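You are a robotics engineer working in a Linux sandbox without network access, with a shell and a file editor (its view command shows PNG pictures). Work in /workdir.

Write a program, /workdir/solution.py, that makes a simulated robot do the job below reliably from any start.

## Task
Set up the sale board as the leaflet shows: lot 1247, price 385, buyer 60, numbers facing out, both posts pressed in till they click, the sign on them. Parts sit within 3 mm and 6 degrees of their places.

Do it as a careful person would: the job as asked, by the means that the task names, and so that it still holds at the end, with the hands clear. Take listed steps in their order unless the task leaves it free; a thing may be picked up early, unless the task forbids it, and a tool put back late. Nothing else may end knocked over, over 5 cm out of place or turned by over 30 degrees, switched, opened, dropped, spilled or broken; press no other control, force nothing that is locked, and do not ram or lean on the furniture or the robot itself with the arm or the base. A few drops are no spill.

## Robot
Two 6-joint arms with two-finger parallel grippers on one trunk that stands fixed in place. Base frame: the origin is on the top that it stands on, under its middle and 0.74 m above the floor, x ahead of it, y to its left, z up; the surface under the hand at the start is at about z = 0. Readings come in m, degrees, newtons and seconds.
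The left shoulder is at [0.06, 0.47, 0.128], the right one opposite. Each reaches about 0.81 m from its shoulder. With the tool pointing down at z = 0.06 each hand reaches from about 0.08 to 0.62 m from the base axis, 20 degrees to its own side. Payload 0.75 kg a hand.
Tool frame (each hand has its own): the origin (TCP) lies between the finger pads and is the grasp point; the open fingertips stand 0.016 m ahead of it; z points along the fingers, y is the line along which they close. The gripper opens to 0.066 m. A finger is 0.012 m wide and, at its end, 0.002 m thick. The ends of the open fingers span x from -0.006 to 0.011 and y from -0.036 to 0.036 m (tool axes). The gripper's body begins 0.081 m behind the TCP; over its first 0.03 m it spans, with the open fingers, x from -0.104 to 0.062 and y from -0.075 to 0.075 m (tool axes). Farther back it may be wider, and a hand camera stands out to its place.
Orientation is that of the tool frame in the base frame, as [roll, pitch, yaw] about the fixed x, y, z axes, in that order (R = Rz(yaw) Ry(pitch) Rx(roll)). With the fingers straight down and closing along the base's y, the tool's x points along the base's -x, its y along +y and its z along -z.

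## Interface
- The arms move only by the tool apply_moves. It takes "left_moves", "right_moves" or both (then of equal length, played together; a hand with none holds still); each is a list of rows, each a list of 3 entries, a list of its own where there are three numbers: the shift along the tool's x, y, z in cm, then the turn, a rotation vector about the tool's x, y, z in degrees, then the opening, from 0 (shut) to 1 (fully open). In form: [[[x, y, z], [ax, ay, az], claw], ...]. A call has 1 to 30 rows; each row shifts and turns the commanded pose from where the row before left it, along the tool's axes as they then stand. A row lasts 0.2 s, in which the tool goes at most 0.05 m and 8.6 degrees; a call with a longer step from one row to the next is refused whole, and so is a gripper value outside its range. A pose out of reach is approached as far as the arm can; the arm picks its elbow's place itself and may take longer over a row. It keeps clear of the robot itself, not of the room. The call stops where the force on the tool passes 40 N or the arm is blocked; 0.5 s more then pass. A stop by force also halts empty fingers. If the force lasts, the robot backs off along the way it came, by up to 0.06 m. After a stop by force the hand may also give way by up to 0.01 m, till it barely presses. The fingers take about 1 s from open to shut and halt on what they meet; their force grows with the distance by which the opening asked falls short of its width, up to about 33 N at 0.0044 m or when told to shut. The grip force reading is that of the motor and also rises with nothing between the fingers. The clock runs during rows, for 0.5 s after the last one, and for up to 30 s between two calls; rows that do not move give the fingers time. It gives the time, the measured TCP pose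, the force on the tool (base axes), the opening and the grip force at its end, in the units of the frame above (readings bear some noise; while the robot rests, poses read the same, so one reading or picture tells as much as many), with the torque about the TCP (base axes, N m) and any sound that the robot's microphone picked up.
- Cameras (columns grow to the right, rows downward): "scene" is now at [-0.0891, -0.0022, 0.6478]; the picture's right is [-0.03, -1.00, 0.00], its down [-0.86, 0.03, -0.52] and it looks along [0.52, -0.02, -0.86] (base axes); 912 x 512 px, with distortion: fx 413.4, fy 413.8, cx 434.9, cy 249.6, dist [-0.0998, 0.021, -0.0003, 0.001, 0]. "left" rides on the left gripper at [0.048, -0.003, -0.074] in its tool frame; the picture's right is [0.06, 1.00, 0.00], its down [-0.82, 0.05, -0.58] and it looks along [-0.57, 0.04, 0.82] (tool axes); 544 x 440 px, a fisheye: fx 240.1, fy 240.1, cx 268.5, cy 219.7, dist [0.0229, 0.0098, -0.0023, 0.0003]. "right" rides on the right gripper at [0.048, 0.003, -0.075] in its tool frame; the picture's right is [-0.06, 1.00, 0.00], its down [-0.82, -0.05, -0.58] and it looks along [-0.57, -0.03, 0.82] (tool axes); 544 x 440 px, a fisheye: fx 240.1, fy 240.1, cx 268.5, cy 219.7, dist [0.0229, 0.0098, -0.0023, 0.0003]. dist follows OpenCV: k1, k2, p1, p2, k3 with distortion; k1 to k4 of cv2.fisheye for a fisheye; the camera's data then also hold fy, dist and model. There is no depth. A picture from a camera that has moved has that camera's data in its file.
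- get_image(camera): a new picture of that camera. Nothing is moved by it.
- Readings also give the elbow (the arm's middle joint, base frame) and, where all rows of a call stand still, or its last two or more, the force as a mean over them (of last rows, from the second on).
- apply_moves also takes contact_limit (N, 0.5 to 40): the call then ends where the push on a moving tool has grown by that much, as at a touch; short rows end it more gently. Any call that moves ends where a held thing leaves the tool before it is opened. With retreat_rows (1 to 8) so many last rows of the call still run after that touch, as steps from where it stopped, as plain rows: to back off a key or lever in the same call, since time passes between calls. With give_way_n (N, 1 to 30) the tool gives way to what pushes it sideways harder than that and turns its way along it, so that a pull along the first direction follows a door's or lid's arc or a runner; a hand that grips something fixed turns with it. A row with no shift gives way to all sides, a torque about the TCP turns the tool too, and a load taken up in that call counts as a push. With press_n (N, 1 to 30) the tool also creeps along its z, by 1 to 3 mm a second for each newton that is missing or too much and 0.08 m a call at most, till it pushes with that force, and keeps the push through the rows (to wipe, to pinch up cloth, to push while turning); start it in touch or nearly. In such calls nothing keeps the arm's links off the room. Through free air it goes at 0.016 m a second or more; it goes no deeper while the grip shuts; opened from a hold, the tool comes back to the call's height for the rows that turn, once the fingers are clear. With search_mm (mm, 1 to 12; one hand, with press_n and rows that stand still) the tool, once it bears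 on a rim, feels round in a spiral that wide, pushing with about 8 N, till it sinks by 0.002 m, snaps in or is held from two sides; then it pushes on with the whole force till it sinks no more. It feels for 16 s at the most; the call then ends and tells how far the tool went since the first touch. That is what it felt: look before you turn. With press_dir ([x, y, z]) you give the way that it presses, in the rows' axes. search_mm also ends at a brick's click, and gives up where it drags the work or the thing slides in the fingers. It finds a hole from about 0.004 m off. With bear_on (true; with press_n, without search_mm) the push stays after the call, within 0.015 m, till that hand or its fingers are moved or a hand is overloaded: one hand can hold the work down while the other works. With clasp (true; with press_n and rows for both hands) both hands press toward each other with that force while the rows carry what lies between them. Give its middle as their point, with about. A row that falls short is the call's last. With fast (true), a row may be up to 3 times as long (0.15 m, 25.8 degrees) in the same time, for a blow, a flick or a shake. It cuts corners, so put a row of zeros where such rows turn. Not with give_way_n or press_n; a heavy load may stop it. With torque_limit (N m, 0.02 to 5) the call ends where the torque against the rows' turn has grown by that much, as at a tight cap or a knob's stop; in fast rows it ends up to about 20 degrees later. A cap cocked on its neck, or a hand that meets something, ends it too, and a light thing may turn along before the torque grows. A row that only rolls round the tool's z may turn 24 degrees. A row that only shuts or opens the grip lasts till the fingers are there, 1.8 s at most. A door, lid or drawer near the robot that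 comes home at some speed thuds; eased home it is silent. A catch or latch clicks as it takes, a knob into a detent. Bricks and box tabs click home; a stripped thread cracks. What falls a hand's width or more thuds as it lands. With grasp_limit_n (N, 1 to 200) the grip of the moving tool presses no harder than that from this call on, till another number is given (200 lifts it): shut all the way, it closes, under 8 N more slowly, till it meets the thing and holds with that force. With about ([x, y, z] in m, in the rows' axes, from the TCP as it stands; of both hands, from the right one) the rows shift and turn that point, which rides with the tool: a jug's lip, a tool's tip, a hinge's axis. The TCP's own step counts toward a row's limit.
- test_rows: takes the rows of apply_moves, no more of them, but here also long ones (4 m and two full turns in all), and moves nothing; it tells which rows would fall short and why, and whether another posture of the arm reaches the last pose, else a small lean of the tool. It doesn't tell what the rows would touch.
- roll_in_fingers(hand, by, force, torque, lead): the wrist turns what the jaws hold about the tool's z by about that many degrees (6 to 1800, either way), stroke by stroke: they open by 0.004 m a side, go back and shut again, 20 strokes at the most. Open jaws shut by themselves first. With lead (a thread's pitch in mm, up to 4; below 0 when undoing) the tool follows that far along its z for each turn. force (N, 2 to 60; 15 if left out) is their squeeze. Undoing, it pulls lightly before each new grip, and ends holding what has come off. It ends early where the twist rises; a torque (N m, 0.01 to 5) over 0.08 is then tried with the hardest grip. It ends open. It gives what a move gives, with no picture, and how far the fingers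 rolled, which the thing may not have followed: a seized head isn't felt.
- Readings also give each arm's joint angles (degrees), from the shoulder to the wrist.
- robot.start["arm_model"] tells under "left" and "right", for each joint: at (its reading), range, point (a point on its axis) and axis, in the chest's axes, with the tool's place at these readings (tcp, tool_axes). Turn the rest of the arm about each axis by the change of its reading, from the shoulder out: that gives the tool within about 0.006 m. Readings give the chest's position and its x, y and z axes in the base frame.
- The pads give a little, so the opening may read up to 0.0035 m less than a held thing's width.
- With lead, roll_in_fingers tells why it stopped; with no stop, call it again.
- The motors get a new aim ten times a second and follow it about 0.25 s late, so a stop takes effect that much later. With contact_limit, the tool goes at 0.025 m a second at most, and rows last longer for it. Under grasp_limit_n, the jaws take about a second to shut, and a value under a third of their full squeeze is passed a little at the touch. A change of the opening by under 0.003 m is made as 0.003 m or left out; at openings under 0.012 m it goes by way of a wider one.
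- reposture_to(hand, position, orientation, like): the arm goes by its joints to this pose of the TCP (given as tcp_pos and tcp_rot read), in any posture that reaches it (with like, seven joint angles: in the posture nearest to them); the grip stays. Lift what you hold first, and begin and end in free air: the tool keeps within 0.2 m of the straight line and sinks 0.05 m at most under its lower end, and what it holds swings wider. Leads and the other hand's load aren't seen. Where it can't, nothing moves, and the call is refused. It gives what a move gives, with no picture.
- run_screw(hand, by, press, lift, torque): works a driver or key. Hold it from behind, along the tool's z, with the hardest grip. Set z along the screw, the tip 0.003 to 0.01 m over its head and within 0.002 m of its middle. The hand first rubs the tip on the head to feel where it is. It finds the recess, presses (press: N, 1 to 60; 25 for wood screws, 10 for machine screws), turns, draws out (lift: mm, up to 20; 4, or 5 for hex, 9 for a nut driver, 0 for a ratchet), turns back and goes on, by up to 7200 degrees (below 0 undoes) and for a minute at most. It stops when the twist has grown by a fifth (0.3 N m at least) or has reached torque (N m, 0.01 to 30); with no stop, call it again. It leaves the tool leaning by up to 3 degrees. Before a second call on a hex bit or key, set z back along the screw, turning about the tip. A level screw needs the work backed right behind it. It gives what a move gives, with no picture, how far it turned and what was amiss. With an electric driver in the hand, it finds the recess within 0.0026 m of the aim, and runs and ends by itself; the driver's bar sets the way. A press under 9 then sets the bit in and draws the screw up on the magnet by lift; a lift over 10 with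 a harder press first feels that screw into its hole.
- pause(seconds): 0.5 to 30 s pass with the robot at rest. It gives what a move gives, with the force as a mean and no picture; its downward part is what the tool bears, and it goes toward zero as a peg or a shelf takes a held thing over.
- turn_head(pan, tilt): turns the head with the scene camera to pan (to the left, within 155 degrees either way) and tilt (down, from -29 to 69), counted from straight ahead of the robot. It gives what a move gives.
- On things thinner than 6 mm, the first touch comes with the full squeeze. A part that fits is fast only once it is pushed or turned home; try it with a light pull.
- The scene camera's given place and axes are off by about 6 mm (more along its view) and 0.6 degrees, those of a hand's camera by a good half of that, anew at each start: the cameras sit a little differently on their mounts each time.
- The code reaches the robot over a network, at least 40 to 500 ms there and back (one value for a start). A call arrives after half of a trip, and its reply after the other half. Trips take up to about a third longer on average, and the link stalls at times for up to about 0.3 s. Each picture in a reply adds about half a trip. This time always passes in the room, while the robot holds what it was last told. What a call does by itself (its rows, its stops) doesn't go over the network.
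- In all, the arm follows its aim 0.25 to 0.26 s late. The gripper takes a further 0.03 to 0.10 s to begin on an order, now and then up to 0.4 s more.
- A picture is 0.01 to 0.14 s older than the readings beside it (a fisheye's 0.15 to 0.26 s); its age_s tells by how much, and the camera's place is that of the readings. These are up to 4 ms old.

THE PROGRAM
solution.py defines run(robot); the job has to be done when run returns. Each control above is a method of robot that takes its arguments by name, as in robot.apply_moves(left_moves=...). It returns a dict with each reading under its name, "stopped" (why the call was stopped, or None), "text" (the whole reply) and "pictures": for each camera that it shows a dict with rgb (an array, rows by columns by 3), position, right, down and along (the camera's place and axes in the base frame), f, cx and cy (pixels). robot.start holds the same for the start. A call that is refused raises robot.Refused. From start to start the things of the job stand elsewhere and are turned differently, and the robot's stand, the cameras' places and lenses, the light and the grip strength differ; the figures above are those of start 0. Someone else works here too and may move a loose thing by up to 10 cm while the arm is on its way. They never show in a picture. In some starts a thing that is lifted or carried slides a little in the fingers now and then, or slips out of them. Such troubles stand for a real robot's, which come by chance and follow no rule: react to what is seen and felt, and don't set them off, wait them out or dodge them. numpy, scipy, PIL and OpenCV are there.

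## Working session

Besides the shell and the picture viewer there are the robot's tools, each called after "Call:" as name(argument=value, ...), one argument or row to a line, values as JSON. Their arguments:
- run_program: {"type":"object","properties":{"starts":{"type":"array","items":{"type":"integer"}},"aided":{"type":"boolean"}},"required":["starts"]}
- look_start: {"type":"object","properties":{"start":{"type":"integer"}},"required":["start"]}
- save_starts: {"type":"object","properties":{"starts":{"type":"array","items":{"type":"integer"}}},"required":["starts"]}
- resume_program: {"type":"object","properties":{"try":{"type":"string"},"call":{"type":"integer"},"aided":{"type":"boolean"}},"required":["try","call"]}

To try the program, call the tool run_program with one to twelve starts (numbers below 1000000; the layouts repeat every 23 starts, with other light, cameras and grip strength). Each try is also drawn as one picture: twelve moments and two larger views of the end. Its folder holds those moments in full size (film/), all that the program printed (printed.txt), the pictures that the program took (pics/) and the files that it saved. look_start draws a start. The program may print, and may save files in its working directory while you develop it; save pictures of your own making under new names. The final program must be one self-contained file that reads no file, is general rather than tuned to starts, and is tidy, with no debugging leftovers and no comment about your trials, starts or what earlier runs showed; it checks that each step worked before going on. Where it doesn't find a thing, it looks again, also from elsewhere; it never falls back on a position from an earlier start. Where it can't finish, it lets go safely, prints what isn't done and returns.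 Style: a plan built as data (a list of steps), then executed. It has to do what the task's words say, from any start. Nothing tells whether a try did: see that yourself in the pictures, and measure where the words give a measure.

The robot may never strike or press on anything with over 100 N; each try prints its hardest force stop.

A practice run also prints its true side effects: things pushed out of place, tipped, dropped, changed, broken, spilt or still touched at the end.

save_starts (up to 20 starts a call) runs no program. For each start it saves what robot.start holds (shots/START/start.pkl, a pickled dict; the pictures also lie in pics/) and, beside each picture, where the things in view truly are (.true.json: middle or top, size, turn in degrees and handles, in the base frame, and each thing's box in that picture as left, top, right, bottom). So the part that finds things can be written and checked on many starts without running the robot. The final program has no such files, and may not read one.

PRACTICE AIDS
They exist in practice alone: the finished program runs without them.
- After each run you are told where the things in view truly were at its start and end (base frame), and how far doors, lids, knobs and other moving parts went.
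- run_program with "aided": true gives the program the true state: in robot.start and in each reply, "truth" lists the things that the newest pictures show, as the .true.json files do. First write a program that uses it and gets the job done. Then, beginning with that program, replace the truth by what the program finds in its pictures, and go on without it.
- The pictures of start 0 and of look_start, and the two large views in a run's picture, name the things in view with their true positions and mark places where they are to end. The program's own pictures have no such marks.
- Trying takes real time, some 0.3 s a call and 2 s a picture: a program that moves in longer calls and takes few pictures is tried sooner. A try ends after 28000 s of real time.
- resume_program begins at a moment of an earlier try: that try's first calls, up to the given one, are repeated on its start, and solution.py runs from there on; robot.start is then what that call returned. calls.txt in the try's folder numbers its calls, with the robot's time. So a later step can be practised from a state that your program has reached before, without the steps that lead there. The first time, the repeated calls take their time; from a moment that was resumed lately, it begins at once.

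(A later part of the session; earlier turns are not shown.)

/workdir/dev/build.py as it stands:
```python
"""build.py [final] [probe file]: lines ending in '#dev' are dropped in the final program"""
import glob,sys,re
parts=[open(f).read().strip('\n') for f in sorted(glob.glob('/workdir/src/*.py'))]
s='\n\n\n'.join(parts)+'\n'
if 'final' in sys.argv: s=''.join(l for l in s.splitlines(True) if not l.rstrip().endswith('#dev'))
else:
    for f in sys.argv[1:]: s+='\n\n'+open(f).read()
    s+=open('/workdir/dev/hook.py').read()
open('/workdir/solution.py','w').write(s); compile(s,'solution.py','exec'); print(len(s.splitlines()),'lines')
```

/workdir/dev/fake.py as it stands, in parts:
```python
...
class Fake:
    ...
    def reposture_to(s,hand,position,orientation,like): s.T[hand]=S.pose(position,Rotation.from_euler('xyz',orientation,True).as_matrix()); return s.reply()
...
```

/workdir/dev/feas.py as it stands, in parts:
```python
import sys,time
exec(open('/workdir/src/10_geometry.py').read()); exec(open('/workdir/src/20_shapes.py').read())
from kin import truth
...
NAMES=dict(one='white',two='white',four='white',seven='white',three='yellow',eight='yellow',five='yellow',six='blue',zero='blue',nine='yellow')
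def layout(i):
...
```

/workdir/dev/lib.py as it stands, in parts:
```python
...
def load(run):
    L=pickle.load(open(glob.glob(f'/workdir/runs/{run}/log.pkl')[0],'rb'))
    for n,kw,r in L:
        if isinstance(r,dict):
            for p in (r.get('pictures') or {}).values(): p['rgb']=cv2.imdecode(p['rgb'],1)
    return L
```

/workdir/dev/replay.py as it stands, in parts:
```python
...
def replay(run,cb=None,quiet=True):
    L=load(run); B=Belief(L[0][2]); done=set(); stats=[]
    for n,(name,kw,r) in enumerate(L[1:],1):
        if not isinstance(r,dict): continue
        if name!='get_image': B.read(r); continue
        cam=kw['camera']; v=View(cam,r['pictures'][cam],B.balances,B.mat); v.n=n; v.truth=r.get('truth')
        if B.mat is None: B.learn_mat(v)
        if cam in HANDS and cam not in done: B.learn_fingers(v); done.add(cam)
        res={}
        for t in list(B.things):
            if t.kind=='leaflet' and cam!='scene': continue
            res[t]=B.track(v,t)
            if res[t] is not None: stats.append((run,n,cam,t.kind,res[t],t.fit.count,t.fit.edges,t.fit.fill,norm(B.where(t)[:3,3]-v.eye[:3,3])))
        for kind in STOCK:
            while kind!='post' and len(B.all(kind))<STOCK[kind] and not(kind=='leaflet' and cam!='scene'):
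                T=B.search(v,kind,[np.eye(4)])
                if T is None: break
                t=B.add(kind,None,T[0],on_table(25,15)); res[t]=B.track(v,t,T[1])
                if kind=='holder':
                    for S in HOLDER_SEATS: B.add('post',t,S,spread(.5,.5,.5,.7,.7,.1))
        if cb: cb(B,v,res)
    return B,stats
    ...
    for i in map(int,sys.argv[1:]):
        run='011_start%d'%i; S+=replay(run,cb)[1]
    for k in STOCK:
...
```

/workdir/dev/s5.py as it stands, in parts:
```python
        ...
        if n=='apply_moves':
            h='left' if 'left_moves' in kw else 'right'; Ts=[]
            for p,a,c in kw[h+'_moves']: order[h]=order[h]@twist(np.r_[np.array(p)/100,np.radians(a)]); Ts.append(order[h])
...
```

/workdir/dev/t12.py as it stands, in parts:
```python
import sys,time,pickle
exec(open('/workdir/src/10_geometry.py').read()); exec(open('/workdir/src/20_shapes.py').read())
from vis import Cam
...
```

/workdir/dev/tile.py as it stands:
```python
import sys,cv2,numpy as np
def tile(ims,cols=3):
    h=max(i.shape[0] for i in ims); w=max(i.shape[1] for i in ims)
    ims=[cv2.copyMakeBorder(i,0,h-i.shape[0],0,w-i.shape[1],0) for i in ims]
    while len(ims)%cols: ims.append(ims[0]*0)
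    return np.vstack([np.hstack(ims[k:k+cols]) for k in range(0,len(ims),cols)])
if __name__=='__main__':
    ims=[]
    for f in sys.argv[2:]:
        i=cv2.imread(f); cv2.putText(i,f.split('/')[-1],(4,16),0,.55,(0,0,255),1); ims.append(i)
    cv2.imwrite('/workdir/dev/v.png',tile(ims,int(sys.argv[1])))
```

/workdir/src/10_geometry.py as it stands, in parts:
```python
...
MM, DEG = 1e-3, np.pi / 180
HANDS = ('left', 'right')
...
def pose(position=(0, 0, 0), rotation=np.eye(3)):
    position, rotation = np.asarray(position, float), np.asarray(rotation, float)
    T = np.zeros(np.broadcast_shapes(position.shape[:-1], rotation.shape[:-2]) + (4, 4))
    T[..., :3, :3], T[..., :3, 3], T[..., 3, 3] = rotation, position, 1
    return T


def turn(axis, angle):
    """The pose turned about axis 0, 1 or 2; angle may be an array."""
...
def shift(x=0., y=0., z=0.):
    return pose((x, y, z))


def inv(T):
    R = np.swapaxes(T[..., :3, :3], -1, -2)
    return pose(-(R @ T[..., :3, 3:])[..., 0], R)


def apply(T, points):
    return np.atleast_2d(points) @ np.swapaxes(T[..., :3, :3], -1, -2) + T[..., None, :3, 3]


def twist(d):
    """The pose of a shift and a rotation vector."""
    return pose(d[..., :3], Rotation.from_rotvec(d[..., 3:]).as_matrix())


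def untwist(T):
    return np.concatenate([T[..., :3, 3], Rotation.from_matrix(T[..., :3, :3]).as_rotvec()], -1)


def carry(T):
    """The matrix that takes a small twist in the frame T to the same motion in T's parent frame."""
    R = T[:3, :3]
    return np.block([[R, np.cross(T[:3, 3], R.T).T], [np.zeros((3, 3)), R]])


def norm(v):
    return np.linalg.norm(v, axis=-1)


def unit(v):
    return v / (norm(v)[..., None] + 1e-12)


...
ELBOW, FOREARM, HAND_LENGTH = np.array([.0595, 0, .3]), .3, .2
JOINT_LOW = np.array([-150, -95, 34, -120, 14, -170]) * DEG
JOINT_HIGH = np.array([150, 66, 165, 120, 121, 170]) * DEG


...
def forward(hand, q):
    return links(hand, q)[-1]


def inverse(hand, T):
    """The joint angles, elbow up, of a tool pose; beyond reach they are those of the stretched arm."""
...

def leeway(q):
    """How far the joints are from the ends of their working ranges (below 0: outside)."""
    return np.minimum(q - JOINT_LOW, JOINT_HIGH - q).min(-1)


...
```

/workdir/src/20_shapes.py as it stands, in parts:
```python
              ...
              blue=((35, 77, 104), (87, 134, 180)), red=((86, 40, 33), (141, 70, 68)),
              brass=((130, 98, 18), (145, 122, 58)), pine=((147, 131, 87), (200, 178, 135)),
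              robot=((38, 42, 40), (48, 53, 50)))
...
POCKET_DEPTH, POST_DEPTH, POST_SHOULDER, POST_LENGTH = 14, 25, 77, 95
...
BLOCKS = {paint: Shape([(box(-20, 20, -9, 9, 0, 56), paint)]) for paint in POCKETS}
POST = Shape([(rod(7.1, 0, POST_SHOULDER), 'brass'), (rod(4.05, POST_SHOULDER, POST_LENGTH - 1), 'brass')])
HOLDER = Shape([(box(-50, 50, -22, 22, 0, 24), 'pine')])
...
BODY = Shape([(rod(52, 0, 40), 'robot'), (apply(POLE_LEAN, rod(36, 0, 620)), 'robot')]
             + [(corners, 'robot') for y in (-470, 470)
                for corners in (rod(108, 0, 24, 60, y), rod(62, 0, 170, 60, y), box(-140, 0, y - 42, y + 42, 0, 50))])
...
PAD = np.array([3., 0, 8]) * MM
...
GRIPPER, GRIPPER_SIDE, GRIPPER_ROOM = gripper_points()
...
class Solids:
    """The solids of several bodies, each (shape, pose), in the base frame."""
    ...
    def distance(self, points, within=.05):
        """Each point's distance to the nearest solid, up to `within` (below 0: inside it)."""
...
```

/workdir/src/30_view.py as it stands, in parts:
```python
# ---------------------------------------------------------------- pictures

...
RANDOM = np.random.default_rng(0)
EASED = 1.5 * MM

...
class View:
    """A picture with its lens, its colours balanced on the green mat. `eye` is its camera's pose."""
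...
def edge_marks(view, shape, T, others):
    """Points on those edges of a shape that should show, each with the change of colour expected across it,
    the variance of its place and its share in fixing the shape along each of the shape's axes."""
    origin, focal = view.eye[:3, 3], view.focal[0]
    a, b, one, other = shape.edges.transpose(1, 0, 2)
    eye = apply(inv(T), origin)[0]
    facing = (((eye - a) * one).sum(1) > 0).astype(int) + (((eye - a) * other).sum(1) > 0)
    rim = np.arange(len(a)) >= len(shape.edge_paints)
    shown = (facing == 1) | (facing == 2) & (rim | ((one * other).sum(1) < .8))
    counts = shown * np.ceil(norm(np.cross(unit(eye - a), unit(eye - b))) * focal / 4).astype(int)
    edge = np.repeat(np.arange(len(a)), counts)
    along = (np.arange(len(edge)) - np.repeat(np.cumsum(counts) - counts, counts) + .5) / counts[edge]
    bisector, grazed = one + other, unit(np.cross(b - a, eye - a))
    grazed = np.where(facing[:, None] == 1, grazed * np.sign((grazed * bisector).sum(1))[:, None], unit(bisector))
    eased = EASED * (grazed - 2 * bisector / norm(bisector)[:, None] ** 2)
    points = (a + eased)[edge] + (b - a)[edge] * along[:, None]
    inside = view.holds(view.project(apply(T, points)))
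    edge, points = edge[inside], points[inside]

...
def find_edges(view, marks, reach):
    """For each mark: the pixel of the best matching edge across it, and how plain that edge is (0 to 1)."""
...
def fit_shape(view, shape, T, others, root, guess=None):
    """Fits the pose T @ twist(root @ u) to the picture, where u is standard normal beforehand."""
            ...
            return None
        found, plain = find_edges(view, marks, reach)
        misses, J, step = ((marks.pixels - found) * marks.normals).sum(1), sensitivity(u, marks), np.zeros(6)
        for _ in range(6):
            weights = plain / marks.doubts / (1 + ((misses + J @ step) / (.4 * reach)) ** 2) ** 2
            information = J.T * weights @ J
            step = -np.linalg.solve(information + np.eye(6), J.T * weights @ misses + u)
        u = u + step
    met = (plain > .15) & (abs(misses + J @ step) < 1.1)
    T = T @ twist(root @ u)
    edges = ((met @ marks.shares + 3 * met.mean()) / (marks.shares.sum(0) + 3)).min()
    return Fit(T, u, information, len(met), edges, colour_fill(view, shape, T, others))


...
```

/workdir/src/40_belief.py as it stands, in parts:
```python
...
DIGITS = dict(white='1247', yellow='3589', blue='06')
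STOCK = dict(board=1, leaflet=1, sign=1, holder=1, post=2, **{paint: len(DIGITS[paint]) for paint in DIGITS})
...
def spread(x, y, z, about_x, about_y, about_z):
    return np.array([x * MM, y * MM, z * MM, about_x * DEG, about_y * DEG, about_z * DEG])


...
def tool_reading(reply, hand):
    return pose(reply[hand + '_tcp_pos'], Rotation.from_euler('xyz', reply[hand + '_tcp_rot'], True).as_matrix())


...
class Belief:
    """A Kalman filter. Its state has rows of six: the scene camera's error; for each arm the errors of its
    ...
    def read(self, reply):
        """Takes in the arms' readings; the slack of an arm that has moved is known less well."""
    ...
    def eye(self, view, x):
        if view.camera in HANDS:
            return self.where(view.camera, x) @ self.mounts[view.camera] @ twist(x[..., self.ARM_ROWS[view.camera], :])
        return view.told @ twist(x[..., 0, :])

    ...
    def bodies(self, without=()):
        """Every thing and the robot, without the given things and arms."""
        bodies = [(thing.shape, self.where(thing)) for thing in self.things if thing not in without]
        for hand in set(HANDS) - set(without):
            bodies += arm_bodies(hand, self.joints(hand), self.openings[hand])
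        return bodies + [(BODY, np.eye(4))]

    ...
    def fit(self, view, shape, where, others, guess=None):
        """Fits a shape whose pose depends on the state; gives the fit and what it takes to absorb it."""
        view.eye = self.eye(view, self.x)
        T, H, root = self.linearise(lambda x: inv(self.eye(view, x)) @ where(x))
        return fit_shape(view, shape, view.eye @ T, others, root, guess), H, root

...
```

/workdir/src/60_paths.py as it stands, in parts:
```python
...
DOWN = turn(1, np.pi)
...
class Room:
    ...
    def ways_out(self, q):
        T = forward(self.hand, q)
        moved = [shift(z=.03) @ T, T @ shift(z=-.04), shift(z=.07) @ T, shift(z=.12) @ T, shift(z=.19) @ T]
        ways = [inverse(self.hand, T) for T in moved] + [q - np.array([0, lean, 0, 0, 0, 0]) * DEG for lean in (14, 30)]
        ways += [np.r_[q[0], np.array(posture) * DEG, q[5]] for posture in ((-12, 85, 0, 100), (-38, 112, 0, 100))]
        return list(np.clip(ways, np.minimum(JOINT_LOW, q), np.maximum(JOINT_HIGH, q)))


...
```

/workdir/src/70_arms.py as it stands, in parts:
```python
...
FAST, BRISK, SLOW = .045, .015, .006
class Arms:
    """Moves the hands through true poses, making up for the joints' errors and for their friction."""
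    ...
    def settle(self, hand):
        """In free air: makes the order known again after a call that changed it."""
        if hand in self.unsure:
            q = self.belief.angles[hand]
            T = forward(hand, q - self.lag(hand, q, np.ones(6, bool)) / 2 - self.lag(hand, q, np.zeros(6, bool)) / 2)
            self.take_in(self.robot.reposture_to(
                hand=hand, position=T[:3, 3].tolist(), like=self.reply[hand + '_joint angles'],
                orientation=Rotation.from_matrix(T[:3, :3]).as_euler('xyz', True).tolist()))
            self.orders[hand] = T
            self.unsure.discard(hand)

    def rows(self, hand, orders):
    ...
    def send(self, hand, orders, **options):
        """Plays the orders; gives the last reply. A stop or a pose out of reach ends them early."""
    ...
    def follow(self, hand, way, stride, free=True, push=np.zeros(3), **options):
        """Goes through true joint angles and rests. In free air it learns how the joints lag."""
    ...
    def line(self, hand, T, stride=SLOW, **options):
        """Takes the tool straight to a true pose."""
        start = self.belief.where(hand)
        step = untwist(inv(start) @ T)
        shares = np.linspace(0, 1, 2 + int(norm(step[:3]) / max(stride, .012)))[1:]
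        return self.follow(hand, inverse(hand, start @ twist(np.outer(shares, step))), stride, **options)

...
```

View /workdir/dev/v.png

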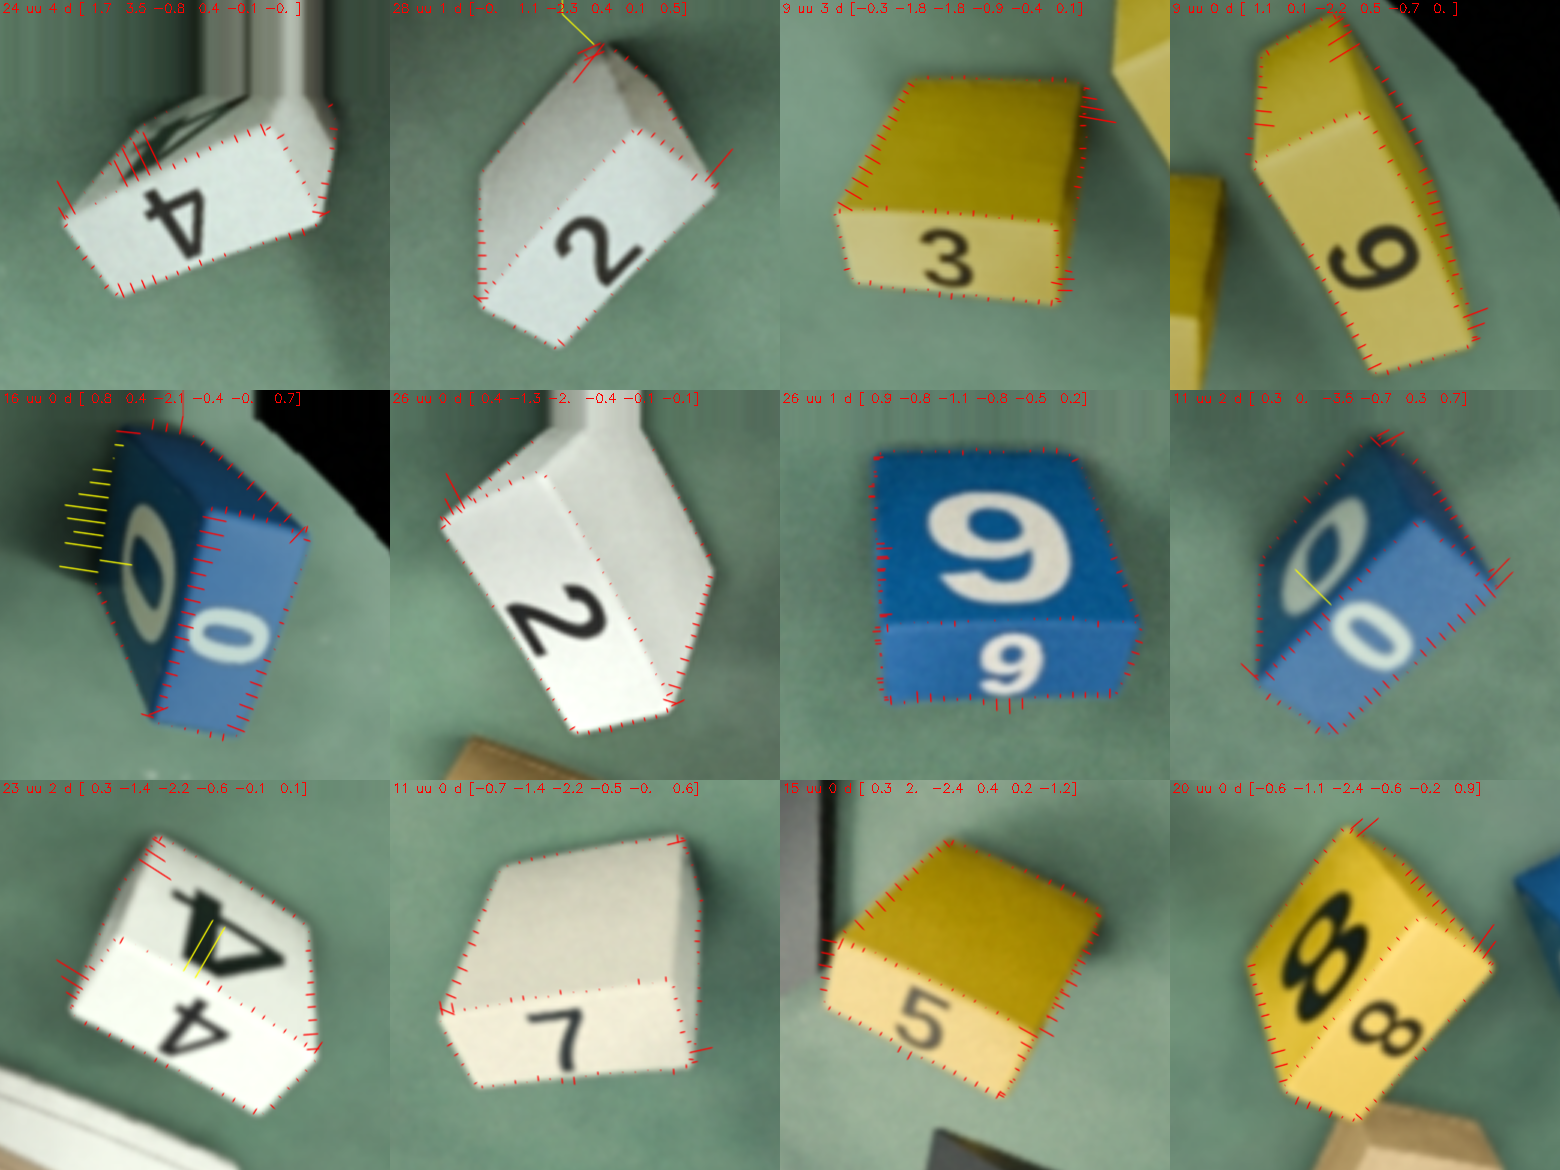

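```bash
cd /workdir; cat > dev/e3.py <<'EOF'
import lib
from replay import *
for e in map(float,sys.argv[1:]):
    lib.EASED=e*MM; rows=[]
    def cb(B,v,res):
        if v.camera=='scene': return
        v.eye=B.eye(v,B.x)
        for t,r in res.items():
            if r is None or t.fit.count<45: continue
            T=t.fit.pose; rng=norm(apply(T,t.shape.middle)[0]-v.eye[:3,3])
            if rng>(.18 if t.kind in DIGITS else .3): continue
            oth=B.bodies([t]); root=carry(inv(T)@pose(apply(T,t.shape.middle)[0]))*spread(4,4,4,3,3,3)
            G=T
            for _ in range(2):
                f=fit_shape(v,t.shape,T,oth,root,G)
                if f: G=f.pose
            dr=norm(apply(G,t.shape.middle)[0]-v.eye[:3,3])-rng
            rows.append((t.kind,t.fit.edges,t.fit.u@t.fit.u,dr*1000))
    for i in (0,1,3,4,6,7,9): replay('011_start%d'%i,cb)
    print(e,' | '.join('%s %d %.2f %.1f %.1f'%(k,len(a),*a.mean(0)[:2],np.median(a[:,2])) for k in STOCK for a in [np.array([r[1:] for r in rows if r[0]==k])] if len(a)))
EOF
(python dev/e3.py 0 1.5 > /tmp/a.txt &  python dev/e3.py .8 2.3 > /tmp/b.txt; wait); cat /tmp/a.txt /tmp/b.txt
```

```text
0.0 board 13 0.94 3.8 0.1 | sign 4 0.97 1.3 -0.1 | holder 10 0.97 0.9 0.0 | post 13 0.58 0.7 0.3 | white 27 0.85 1.5 0.2 | yellow 26 0.83 1.6 1.1 | blue 13 0.83 1.5 0.7
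1.5 board 12 0.95 3.7 1.0 | sign 3 0.95 1.2 -0.5 | holder 9 0.96 2.2 -1.6 | post 13 0.54 0.7 -1.3 | white 24 0.87 1.2 -0.7 | yellow 24 0.93 1.2 -0.4 | blue 13 0.86 1.2 -0.3
0.8 board 13 0.93 4.0 -0.2 | sign 4 0.98 1.2 -0.4 | holder 9 0.97 1.5 -0.5 | post 14 0.55 0.7 -0.8 | white 27 0.88 1.3 -0.2 | yellow 26 0.93 1.6 0.4 | blue 13 0.91 1.5 0.3
2.3 board 12 0.94 3.1 0.5 | sign 3 0.94 1.9 -2.3 | holder 9 0.85 2.3 -3.2 | post 12 0.58 1.6 2.2 | white 22 0.68 1.3 -3.1 | yellow 21 0.81 1.1 -2.8 | blue 13 0.77 1.0 -2.1
```

```bash
cd /workdir; sed -i 's/^EASED = 1.5 \* MM/EASED = 1 * MM/' src/30_view.py; cat > dev/e2.py <<'EOF'
import lib
from replay import *
crops=[]
def cb(B,v,res):
    if v.camera=='scene': return
    v.eye=B.eye(v,B.x)
    for t,r in res.items():
        if r is None or t.fit.count<50 or t.kind!='post': continue
        T=t.fit.pose; oth=B.bodies([t]); f=t.fit
        m=edge_marks(v,t.shape,f.pose,oth); p,pl=find_edges(v,m,3); d=((m.pixels-p)*m.normals).sum(1)
        k=4; im=cv2.resize(np.clip(v.rgb[:,:,::-1],0,255).astype(np.uint8),None,fx=k,fy=k,interpolation=cv2.INTER_CUBIC)
        for uv,n,dd,pp in zip(m.pixels,m.normals,d,pl):
            a=((uv+.5)*k-.5); b=a-n*dd*k*3
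            cv2.circle(im,tuple(np.round(a*16).astype(int)),16,(255,0,0),-1,cv2.LINE_AA,4)
            cv2.line(im,tuple(np.round(a*16).astype(int)),tuple(np.round(b*16).astype(int)),(0,0,255) if pp>.3 else (0,255,255),1,cv2.LINE_AA,4)
        im=cv2.getRectSubPix(im,(390,390),tuple(map(float,m.pixels.mean(0)*k)))
        cv2.putText(im,'%d uu %.0f e %.2f'%(v.n,t.fit.u@t.fit.u,f.edges),(2,12),0,.42,(0,0,255),1); crops.append(im)
for i in (0,1,3,4,6,7,9): replay('011_start%d'%i,cb)
print(len(crops)); cv2.imwrite('/workdir/dev/v.png',tile(crops[:8],4))
EOF
python dev/e2.py
```

```text
12
```

View /workdir/dev/v.png

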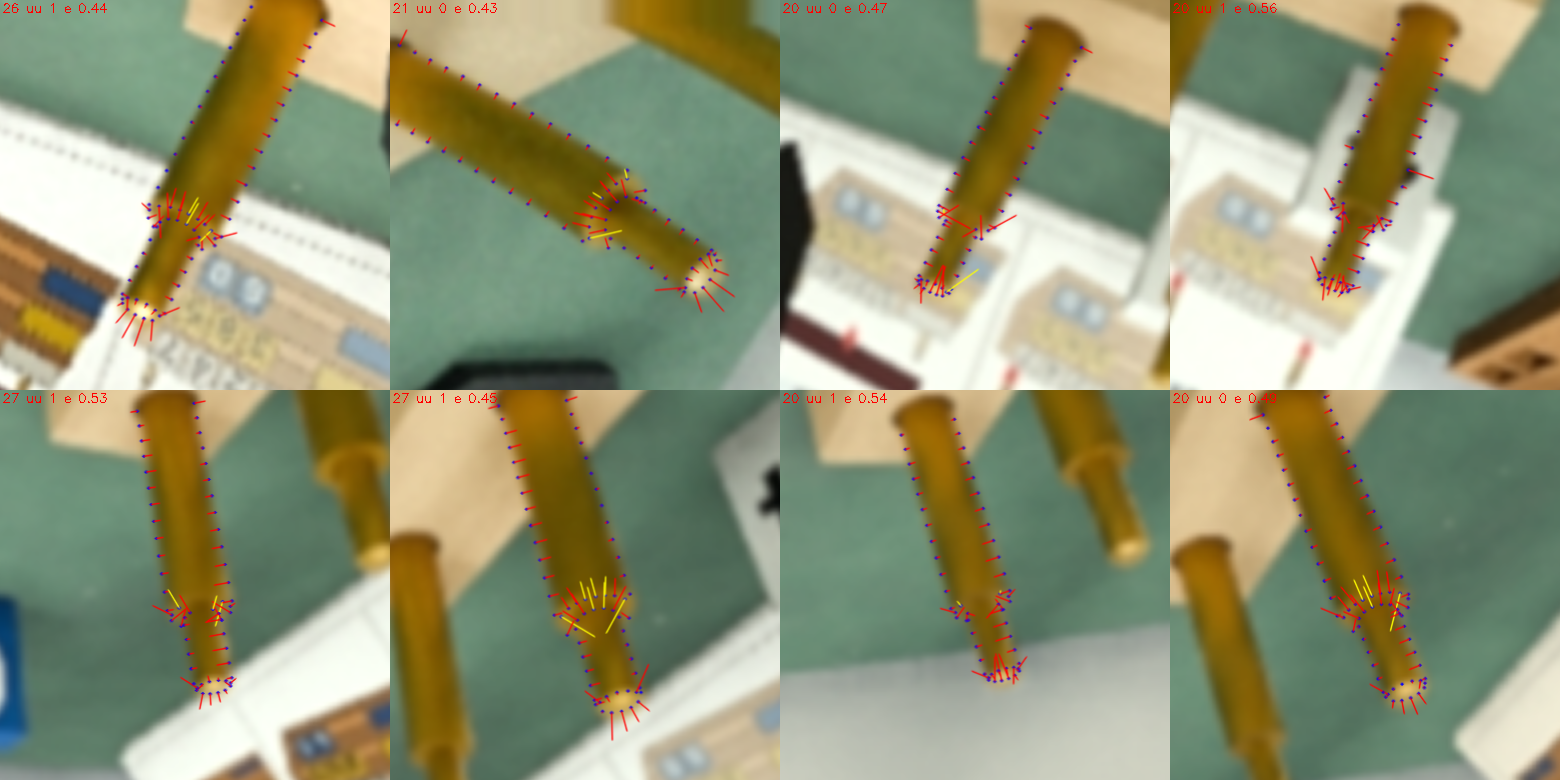

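```bash
cd /workdir; python - <<'EOF'
s=open('src/30_view.py').read()
s=s.replace("""    counts = shown * np.ceil(norm(np.cross(unit(eye - a), unit(eye - b))) * focal / 4).astype(int)
""","""    lengths = shown * norm(np.cross(unit(eye - a), unit(eye - b))) * focal
    counts = np.diff(np.round(np.cumsum(lengths / 4)), prepend=0).astype(int)
""")
s=s.replace("""    met = (plain > .15) & (abs(misses + J @ step) < 1.1)
    T = T @ twist(root @ u)
""","""    T = T @ twist(root @ u)
    met = (plain > .15) & (abs(misses + J @ step) < 1 + .25 * MM * view.focal[0] / norm(T[:3, 3] - view.eye[:3, 3]))
""")
open('src/30_view.py','w').write(s)
s=open('src/20_shapes.py').read()
s=s.replace("brass=((130, 98, 18), (145, 122, 58))","brass=((130, 98, 18), (140, 110, 40))").replace("POST_SHOULDER, POST_LENGTH - 1)","POST_SHOULDER, POST_LENGTH)")
open('src/20_shapes.py','w').write(s)
EOF
cat > dev/e4.py <<'EOF'
from lib import *
dd=[]
for i in range(12):
    L=load('011_start%d'%i); B=Belief(L[0][2]); 
    for n,(name,kw,r) in enumerate(L[1:],1):
        if not isinstance(r,dict): print(i,n,name,r[:150]); continue
        if name=='get_image':
            c=kw['camera']
            if c in HANDS: dd.append(untwist(inv(forward(c,B.angles[c])@B.mounts[c])@View(c,r['pictures'][c],{}).told)*np.repeat([1000,1/DEG],3))
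            continue
        B.read(r)
        odd={k:v for k,v in r.items() if (k=='stopped' or 'reach' in k) and v}
        if odd:
            h='left' if ('left_moves' in kw or kw.get('hand')=='left') else 'right'
            print(i,n,h,np.round(r[h+'_joint angles']),np.round(r[h+'_tcp_pos'],2),np.round(r[h+'_elbow'],2),str(list(odd.values()))[:200])
print(np.std(dd,0),np.abs(dd).max(0))
EOF
python dev/e4.py
```

```text
0 8 left [ 77.  13.   0.  96.  26.  91. 124.] [0.05 0.11 0.14] [0.09 0.35 0.41] ["row 14 (row 14: the arm would meet the robot's body; short by 0.028 m and 8.0 degrees)"]
0 11 left [ 77.  13.   0.  96.  26.  92. 123.] [0.06 0.11 0.14] [0.09 0.35 0.41] ["row 3 (row 3: the arm would meet the robot's body; short by 0.009 m and 6.0 degrees)"]
1 22 right [ 77.  -1.   0. 118. -18.  65.  65.] [ 0.19 -0.17  0.1 ] [ 0.07 -0.42  0.43] ["row 10 (row 10: the arm would meet the robot's body; short by 0.013 m and 4.0 degrees)"]
2 4 right [ 49. -22.   0. 100.  -0. 106.   5.] [ 0.21 -0.3   0.29] [ 0.02 -0.51  0.43] ['stopped in row 8 (right hand): the arm was blocked (upper arm on something outside); the commanded pose is now the measured one']
2 20 right [ 77.  17.   0.  62. -10.  89. 123.] [ 0.21 -0.01  0.26] [ 0.09 -0.33  0.4 ] ["row 9 (row 9: the arm would meet the robot's body; short by 0.009 m and 7.0 degrees)"]
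4 19 right [ 77. -10.   0. 131. -39.  71.  77.] [ 0.23 -0.26  0.12] [ 0.06 -0.46  0.43] ["row 17 (row 17: the arm would meet the robot's body; short by 0.016 m and 5.0 degrees)"]
5 4 right [ 39. -27.   0. 102.   0. 107.   2.] [ 0.22 -0.34  0.3 ] [-0.   -0.52  0.42] ['stopped in row 8 (right hand): the arm was blocked (upper arm on something outside); the commanded pose is now the measured one']
5 8 left [ 77.  14.   0.  86. -26.  75. 103.] [0.24 0.06 0.17] [0.09 0.34 0.41] ["row 10 (row 10: the arm would meet the robot's body; short by 0.005 m and 2.0 degrees)"]
5 23 right [ 77.  13.   0.  98.  -1.  45. -30.] [0.17 0.   0.12] [ 0.09 -0.35  0.41] ["row 14 (row 14: the arm would meet the robot's body; short by 0.019 m and 7.0 degrees)"]
5 25 reposture_to REFUSED it found no way there; nothing moved
8 4 right [ 51. -22.   0.  98.  -0. 106.   9.] [ 0.21 -0.29  0.3 ] [ 0.02 -0.51  0.43] ['stopped in row 9 (right hand): the arm was blocked (upper arm on something outside); the commanded pose is now the measured one']
9 24 right [ 77.  -8.   0. 124.  27.  80. -73.] [ 0.03 -0.22  0.13] [ 0.06 -0.45  0.43] ["row 15 (row 15: the arm would meet the robot's body; short by 0.011 m and 4.0 degrees)"]
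10 4 right [ 49. -23.   0.  97.  -1. 107.   8.] [ 0.21 -0.3   0.31] [ 0.02 -0.52  0.43] ['stopped in row 9 (right hand): the arm was blocked (upper arm on something outside); the commanded pose is now the measured one']
10 6 left [  77.    6.    0.   71.  -21.   96. -122.] [0.22 0.09 0.3 ] [0.08 0.38 0.42] ["row 27 (row 27: the arm would meet the robot's body; short by 0.012 m and 4.0 degrees)"]
11 22 right [ 76.  13.   0.  85. -16. 114. 166.] [ 0.18 -0.17  0.2 ] [ 0.09 -0.35  0.41] ["row 9 (row 9: the arm would meet the robot's body; short by 0.006 m and 1.0 degrees)"]
[0.55 0.4  0.43 0.08 0.06 0.07] [1.74 0.98 1.28 0.22 0.2  0.19]
```

```bash
cd /workdir; cat > dev/p_waist.py <<'EOF'
def run(robot):
    B=Belief(robot.start); A=Arms(robot,B); h='left'
    A.settle(h); q=np.array([-70,0,85,0,95,0])*DEG
    A.follow(h,[q],FAST); a=B.angles[h].copy()
    for k in range(4):
        A.send(h,[A.orders[h]]); print('creep',(B.angles[h]-a)/DEG)
    for w in (-75,-78,-82,-86,-90,-95,-100,-110,-120,-140):
        q2=q.copy(); q2[0]=w*DEG
        r=robot.test_rows(left_moves=[m for m,_ in A.rows(h,[forward(h,q2)])]); print(w,r['text'][:260].replace('\n',' '))
    for p in ((.075,.027,.06),(.024,.105,.05),(.024,.105,.15),(.1,.1,.05)):
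        r=robot.test_rows(left_moves=[m for m,_ in A.rows(h,[pose(p)@DOWN])]); print(p,r['text'][:400].replace('\n',' '))
    for p in ((.024,.15,.2),(.06,.2,.2)):
        try: r=robot.reposture_to(hand=h,position=list(p),orientation=[180,0,180]); print(p,r['left_joint angles'],r['left_tcp_pos'],r['stopped'])
        except robot.Refused as e: print(p,e)
    print(robot.start['arm_model']['left'])
EOF
python dev/build.py dev/p_waist.py
```

```text
1044 lines
```

Call:
run_program(
  starts=[0],
  aided=true,
)

```text
start 0: the program ran to its end; ended at 9 s after 22 calls; force stops 0; side effects: none; picture: runs/012_start0/film.png
truly, at the start (base frame, m): stepped board middle [0.318, -0.094, 0.066], turned -90.0 degrees; figure three block middle [0.132, -0.076, 0.028], turned 142.0 degrees; figure one block middle [0.024, 0.105, 0.028], turned -144.0 degrees; figure zero block middle [0.242, 0.221, 0.028], turned 148.0 degrees; figure seven block middle [0.555, 0.131, 0.028], turned -82.0 degrees; figure five block middle [0.134, 0.121, 0.028], turned 92.0 degrees; figure four block middle [0.503, -0.132, 0.028], turned 8.0 degrees; figure six block middle [0.222, -0.466, 0.028], turned 2.0 degrees; figure eight block middle [0.173, -0.315, 0.028], turned 134.0 degrees; figure two block middle [0.355, -0.308, 0.028], turned 17.0 degrees; red sign middle [0.365, 0.381, 0.025], turned 151.0 degrees; brass post middle [0.443, -0.434, 0.052], turned -106.0 degrees; brass post middle [0.427, -0.487, 0.052], turned -106.0 degrees; post holder middle [0.435, -0.46, 0.012], turned -106.0 degrees; outer cheek middle [0.362, 0.653, 0.015], turned -90.0 degrees; leaflet middle [0.605, -0.39, 0.133], turned -86.0 degrees
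truly, at the end (base frame, m): stepped board middle [0.318, -0.094, 0.066], turned -90.0 degrees; figure three block middle [0.132, -0.076, 0.028], turned 142.0 degrees; figure one block middle [0.024, 0.105, 0.028], turned -144.0 degrees; figure zero block middle [0.242, 0.221, 0.028], turned 148.0 degrees; figure five block middle [0.134, 0.121, 0.028], turned 92.0 degrees; figure four block middle [0.503, -0.132, 0.028], turned 8.0 degrees; figure six block middle [0.222, -0.466, 0.028], turned 2.0 degrees; figure eight block middle [0.173, -0.315, 0.028], turned 134.0 degrees; figure two block middle [0.355, -0.308, 0.028], turned 17.0 degrees; red sign middle [0.365, 0.381, 0.025], turned 151.0 degrees; brass post middle [0.443, -0.434, 0.052], turned -106.0 degrees; brass post middle [0.427, -0.487, 0.052], turned -106.0 degrees; figure nine block middle [0.305, 0.223, 0.028], turned -87.0 degrees; post holder middle [0.435, -0.46, 0.012], turned -106.0 degrees; leaflet middle [0.605, -0.39, 0.133], turned -86.0 degrees
t's body; short by 0.111 m and 18.0 degrees; no clear posture reaches the last pose from here)
-100 left hand would fall short: row 1 (row 1: the arm would meet the robot's body; short by 0.143 m and 23.0 degrees; no clear posture reaches the last pose from here)
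-110 left hand would fall short: row 1 (row 1: the arm would meet the robot's body; short by 0.201 m and 33.0 degrees; no clear posture reaches the last pose from here)
-120 left hand would fall short: row 1 (row 1: the arm would meet the robot's body; short by 0.257 m and 42.0 degrees; no clear posture reaches the last pose from here)
-140 left hand would fall short: row 1 (row 1: the arm would meet the robot's body; short by 0.363 m and 61.0 degrees; no clear posture reaches the last pose from here)
(0.075, 0.027, 0.06) left hand would fall short: row 1 (row 1: the arm would meet the robot's body; short by 0.17 m and 48.0 degrees; no clear posture reaches the last pose from here; it does with the tool turned by [0.0, 30.0, 0.0] degrees about the base axes)
(0.024, 0.105, 0.05) left hand would fall short: row 1 (row 1: the arm would meet the robot's body; short by 0.196 m and 52.0 degrees; no clear posture reaches the last pose from here)
(0.024, 0.105, 0.15) left hand would fall short: row 1 (row 1: the arm would meet the robot's body; short by 0.144 m and 52.0 degrees; no clear posture reaches the last pose from here)
(0.1, 0.1, 0.05) left hand would fall short: row 1 (row 1: the arm would meet the robot's body; short by 0.119 m and 37.0 degrees; no clear posture reaches the last pose from here; it does with the tool turned by [0.0, 15.0, 0.0] degrees about the base axes)
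(0.024, 0.15, 0.2) it found no way there; nothing moved
(0.06, 0.2, 0.2) it found no way there; nothing moved
{'at': [0.16, -3.91, 0.0, 92.07, -0.11, 92.75, 0.14], 'range': [[-175.0, 175.0], [-104.0, 70.0], [0.0, 0.0], [2.0, 178.0], [-175.0, 175.0], [-105.0, 126.0], [-175.0, 175.0]], 'point': [[0.06, 0.47, -0.048], [0.06, 0.47, 0.0], [0.06, 0.47, 0.0], [0.099, 0.4699, 0.3034], [0.2989, 0.4693, 0.3098], [0.3988, 0.469, 0.313], [0.3971, 0.4692, 0.2083]], 'axis': [[0.0, 0.0, -1.0], [0.0028, 1.0, 0.0], [0.0, 0.0, 0.0], [0.0028, 1.0, 0.0], [-0.9995, 0.0028, -0.0321], [0.0028, 1.0, 0.0019], [0.0159, -0.002, 0.9999]], 'slides': [False, False, False, False, False, False, False], 'tcp': [0.3957, 0.4694, 0.1133], 'tool_axes': [[-0.9999, -0.0005, 0.0151], [-0.0004, 1.0, 0.002], [-0.0151, 0.002, -0.9999]]}
calls 23 pictures 0 t 7.2 cpu 0
```

```bash
cd /workdir; head -12 runs/012_start0/printed.txt | cut -c1-220; python - <<'EOF'
import pickle,numpy as np
for i in range(23):
    s=pickle.load(open(f'/workdir/shots/{i}/start.pkl','rb'))
    print(i,s['chest position'],np.round(s['chest axes'][0],3),s['arm_model']['left']['point'][1],s['arm_model']['right']['point'][1],np.round(s['right_joint angles']),np.round(s['left_joint angles'])[[0,1,3]],s['head pan, tilt']) if i%3==0 else 0
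EOF
```

```text
creep [-0.01  0.02 -0.06 -0.    0.04 -0.01]
creep [ 0.   -0.02 -0.03 -0.   -0.05  0.  ]
creep [-0.   -0.   -0.08 -0.   -0.02 -0.  ]
creep [-0.01  0.02 -0.12 -0.    0.   -0.01]
-75 every row is in reach
-78 left hand would fall short: row 1 (row 1: the arm would meet the robot's body; short by 0.008 m and 1.0 degrees; no clear posture reaches the last pose from here; it does with the tool turned by [-3.0, 15.0, 0.0] deg
-82 left hand would fall short: row 1 (row 1: the arm would meet the robot's body; short by 0.032 m and 5.0 degrees; no clear posture reaches the last pose from here; it does with the tool turned by [-2.0, 15.0, 0.0] deg
-86 left hand would fall short: row 1 (row 1: the arm would meet the robot's body; short by 0.057 m and 9.0 degrees; no clear posture reaches the last pose from here; it does with the tool turned by [-2.0, 30.0, 0.0] deg
-90 left hand would fall short: row 1 (row 1: the arm would meet the robot's body; short by 0.082 m and 14.0 degrees; no clear posture reaches the last pose from here; it does with the tool turned by [0.0, 30.0, 0.0] deg
-95 left hand would fall short: row 1 (row 1: the arm would meet the robot's body; short by 0.111 m and 18.0 degrees; no clear posture reaches the last pose from here)
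-100 left hand would fall short: row 1 (row 1: the arm would meet the robot's body; short by 0.143 m and 23.0 degrees; no clear posture reaches the last pose from here)
-110 left hand would fall short: row 1 (row 1: the arm would meet the robot's body; short by 0.201 m and 33.0 degrees; no clear posture reaches the last pose from here)
0 [0.0, 0.0001, 0.128] [1. 0. 0.] [0.06, 0.47, 0.0] [0.06, -0.47, 0.0] [ 20. -10.   0.  98.   0.  93.  20.] [ 0. -4. 92.] [-1.8, 58.9]
3 [0.0002, 0.0001, 0.1281] [1. 0. 0.] [0.06, 0.47, 0.0] [0.06, -0.47, 0.0] [39. -1.  0. 88. -0. 94. 38.] [55. 40. 25.] [-2.5, 52.9]
6 [-0.0001, -0.0001, 0.128] [1. 0. 0.] [0.06, 0.47, 0.0] [0.06, -0.47, 0.0] [ 37.  -7.   0.  85.   0. 103.  37.] [-0. -2. 80.] [-4.2, 64.9]
9 [0.0001, 0.0001, 0.1278] [1. 0. 0.] [0.06, 0.47, 0.0] [0.06, -0.47, 0.0] [ 52.  18.   0.  57.   0. 106.  52.] [61. 24. 45.] [-3.5, 57.6]
12 [-0.0, 0.0, 0.1279] [1. 0. 0.] [0.06, 0.47, 0.0] [0.06, -0.47, 0.0] [23. -8.  0. 91. -0. 97. 23.] [63. 34. 36.] [-2.3, 56.7]
15 [-0.0001, -0.0001, 0.128] [1. 0. 0.] [0.06, 0.47, 0.0] [0.06, -0.47, 0.0] [ 37.  -9.   0.  83.  -0. 106.  36.] [63. 35. 34.] [10.6, 58.0]
18 [-0.0001, 0.0001, 0.1281] [1. 0. 0.] [0.06, 0.47, 0.0] [0.06, -0.47, 0.0] [  2. -10.   0.  88.  -0. 103.   2.] [ 0. -2. 80.] [2.3, 57.4]
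21 [-0.0, 0.0001, 0.128] [1. 0. 0.] [0.06, 0.47, 0.0] [0.06, -0.47, 0.0] [ 0. -4.  0. 92. -0. 92.  0.] [63. 36. 32.] [4.4, 62.0]
```

View /workdir/runs/012_start0/film.png

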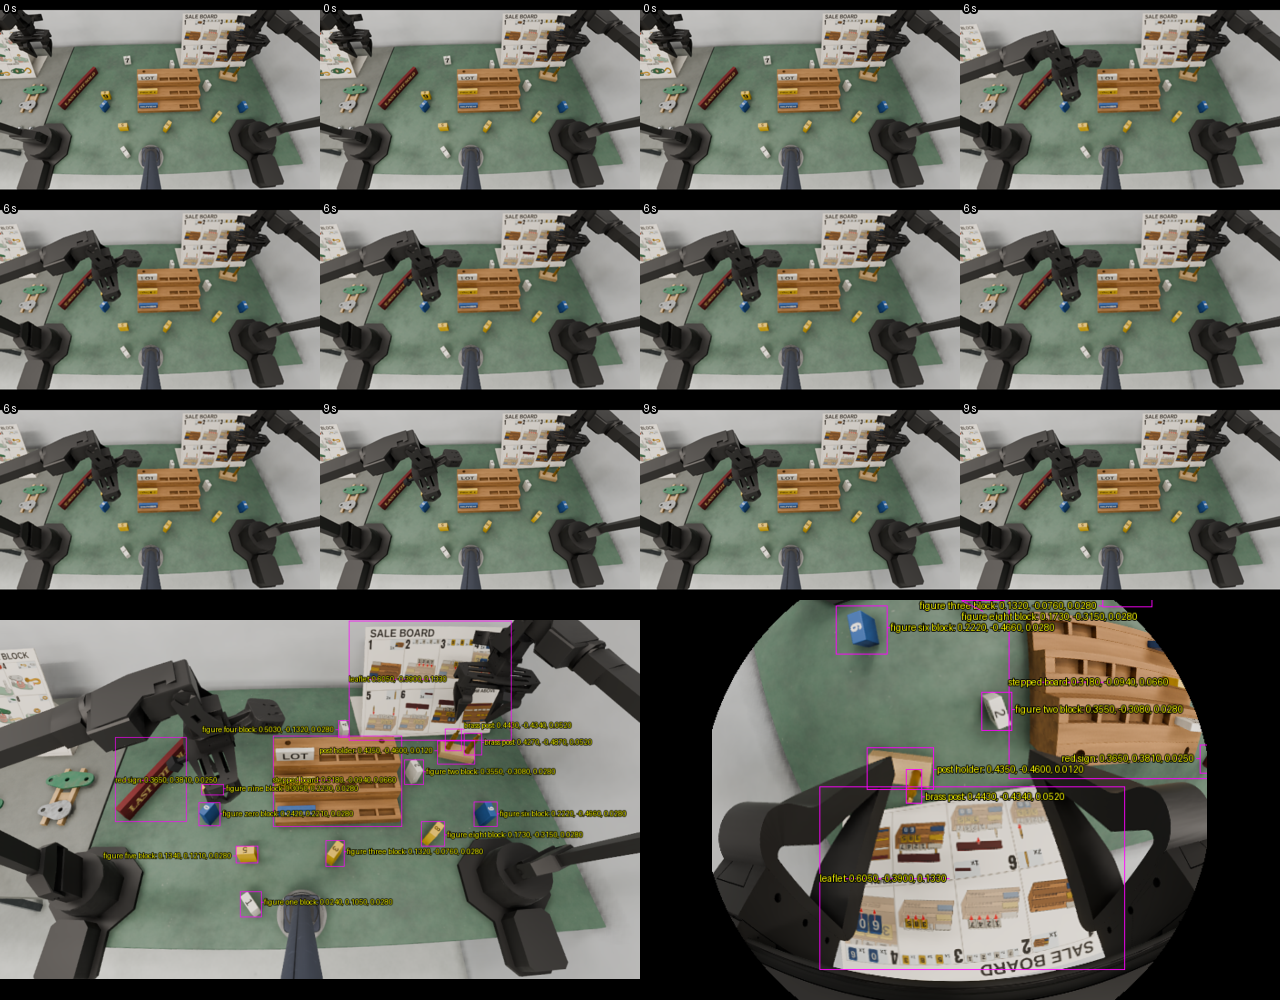

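```bash
cd /workdir
python - <<'EOF'
s=open('src/10_geometry.py').read()
s=s.replace("""JOINT_LOW = np.array([-150, -95, 34, -120, 14, -170]) * DEG
JOINT_HIGH = np.array([150, 66, 165, 120, 121, 170]) * DEG
""","""JOINT_LOW = {hand: np.array([waist, -95, 34, -120, 14, -170]) * DEG for hand, waist in zip(HANDS, (-75, -60))}
JOINT_HIGH = {hand: np.array([waist, 66, 165, 120, 121, 170]) * DEG for hand, waist in zip(HANDS, (60, 75))}
""")
s=s.replace("def leeway(q):","def leeway(hand, q):").replace("np.minimum(q - JOINT_LOW, JOINT_HIGH - q)","np.minimum(q - JOINT_LOW[hand], JOINT_HIGH[hand] - q)")
open('src/10_geometry.py','w').write(s)
s=open('src/60_paths.py').read()
s=s.replace("np.minimum(JOINT_LOW, q), np.maximum(JOINT_HIGH, q)","np.minimum(JOINT_LOW[self.hand], q), np.maximum(JOINT_HIGH[self.hand], q)").replace("leeway(q)","leeway(hand, q)")
open('src/60_paths.py','w').write(s)
EOF
cat > dev/feas2.py <<'EOF'
from feas import *
for i in range(23):
    W=layout(i); out=[]
    for n in NAMES:
        if n=='nine': continue
        T=W[n][1]; S=Solids([v for k,v in W.items() if k!=n]); best={}
        for ax,w in ((0,.018),(90,.04)):
            pts=GRIPPER+np.outer(GRIPPER_SIDE*(w/2+.005),[0,1,0])
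            for t in sorted(range(-85,86,5),key=abs):
                for y in (0,180):
                    G=T@shift(z=.045)@turn(2,(y+ax)*DEG)@turn(1,t*DEG)@DOWN@pose(-PAD)
                    for h in HANDS:
                        if ax not in best and leeway(h,inverse(h,G))>0 and leeway(h,inverse(h,shift(z=.03)@G))>0:
                            p=apply(G,pts)
                            if (np.minimum(S.distance(p),p[:,2])-GRIPPER_ROOM).min()>.002: best[ax]=h[0]+str(abs(t))
        if int(best.get(0,'x99')[1:])>=30: out.append('%s(%.2f,%.2f,%d) %s/%s'%(n,T[0,3],T[1,3],np.degrees(np.arctan2(T[1,0],T[0,0])),best.get(0,'--'),best.get(90,'--')))
    print(i,'; '.join(out))
EOF
cd dev; python feas2.py
```

```text
636
0 one(0.02,0.10,-144) l45/--
1 seven(0.10,0.00,-78) --/l25
2 one(0.15,0.03,139) --/--; five(0.03,0.16,38) l35/--
3 one(0.14,0.08,103) r45/l10; four(0.10,0.06,-84) --/l20
4 
5 three(0.09,0.04,59) l35/r30
6 
7 four(0.16,-0.10,74) l30/r5
8 
9 two(0.10,-0.02,-47) r30/l30; eight(0.01,-0.25,-106) --/r30
10 
11 
12 seven(0.04,0.23,-10) l30/--; six(0.10,-0.29,-106) --/r5
13 
14 
15 one(0.08,0.19,98) --/l20; five(0.14,0.07,-82) r50/l10; six(0.09,-0.01,45) l35/r30
16 zero(0.08,0.10,-42) --/l30
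17 
18 three(0.08,0.04,19) l30/--; eight(0.05,-0.09,106) --/r40
19 three(0.56,0.08,14) l30/l25; six(0.39,-0.21,-161) --/r15
20 zero(0.04,0.17,31) l30/--
21 eight(0.06,-0.12,-31) r30/--
22 one(0.13,0.11,88) l30/l10; zero(0.03,0.31,-144) --/--
```

```bash
cd /workdir/dev; cat > feas3.py <<'EOF'
from feas import *
def best_for(W,n,T,skews,zs=(.045,)):
    S=Solids([v for k,v in W.items() if k!=n]); best={}
    ts=np.array(sorted(range(-80,81,5),key=abs))
    for ax,w in skews:
        pts=GRIPPER+np.outer(GRIPPER_SIDE*min(w/2+.005,.033),[0,1,0])
        G=np.array([T@shift(z=z)@turn(2,(y+ax)*DEG)@turn(1,t*DEG)@DOWN@pose(-PAD) for t in ts for y in (0,180) for z in zs])
        ok=np.array([(leeway(h,inverse(h,G))>0)&(leeway(h,inverse(h,shift(z=.03)@G))>0) for h in HANDS])
        for k in np.flatnonzero(ok.any(0)):
            p=apply(G[k],pts)
            if (np.minimum(S.distance(p),p[:,2])-GRIPPER_ROOM).min()>.002: best[ax]='lr'[ok[:,k].argmax()]+str(abs(ts[k//2//len(zs)])); break
    return best
SK=[(0,.018),(15,.026),(-15,.026),(30,.033),(-30,.033),(66,.044),(-66,.044),(90,.04)]
for i,n in ((0,'one'),(2,'one'),(22,'zero'),(18,'eight'),(9,'eight')):
    W=layout(i); print(i,n,best_for(W,n,W[n][1],SK))
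W={'body':(BODY,np.eye(4))}
print('feasible yaws of 12: thickness / +width / +diagonal / +skew')
for x in (-.04,0,.03,.06,.1):
    row=[]
    for y in (0,.05,.1,.15,.2,.25,.3):
        B=[best_for(W,'b',shift(x,y)@turn(2,a*DEG),SK) for a in range(0,180,15)]
        row.append('%2d/%2d/%2d/%2d'%(sum(0 in b for b in B),sum(0 in b or 90 in b for b in B),sum(any(k in b for k in (0,90,66,-66)) for b in B),sum(len(b)>0 for b in B)))
    print('%5.2f'%x,'  '.join(row))
EOF
python feas3.py; python tile.py 2 ../runs/011_start2/pics/*_scene.png ../shots/22/pics/000_scene.png
```

```text
636
0 one {0: 'l45', 15: 'l50', -15: 'l40', -30: 'l40'}
2 one {15: 'l15', 30: 'l10'}
22 zero {-30: 'l20', -66: 'l30'}
18 eight {15: 'r50', 30: 'r40', 66: 'r35', 90: 'r40'}
9 eight {-30: 'r75', 66: 'r35', -66: 'r35', 90: 'r30'}
feasible yaws of 12: thickness / +width / +diagonal / +skew
-0.04  0/ 0/ 0/ 0   0/ 0/ 0/ 0   2/ 4/ 7/11   3/ 6/10/12   4/ 8/11/12   4/ 8/11/12   4/ 8/11/12
 0.00  0/ 0/ 0/ 0   0/ 0/ 0/ 0   5/10/12/12   5/10/12/12   6/12/12/12   6/12/12/12   5/10/12/12
 0.03  0/ 0/ 0/ 0   0/ 0/ 2/ 2   7/12/12/12   7/12/12/12   8/12/12/12   8/12/12/12   7/12/12/12
 0.06  1/ 2/ 6/10   8/11/12/12   8/12/12/12   8/12/12/12   9/12/12/12   9/12/12/12   9/12/12/12
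 0.10 11/12/12/12  10/12/12/12  10/12/12/12  10/12/12/12  10/12/12/12  11/12/12/12  11/12/12/12
```

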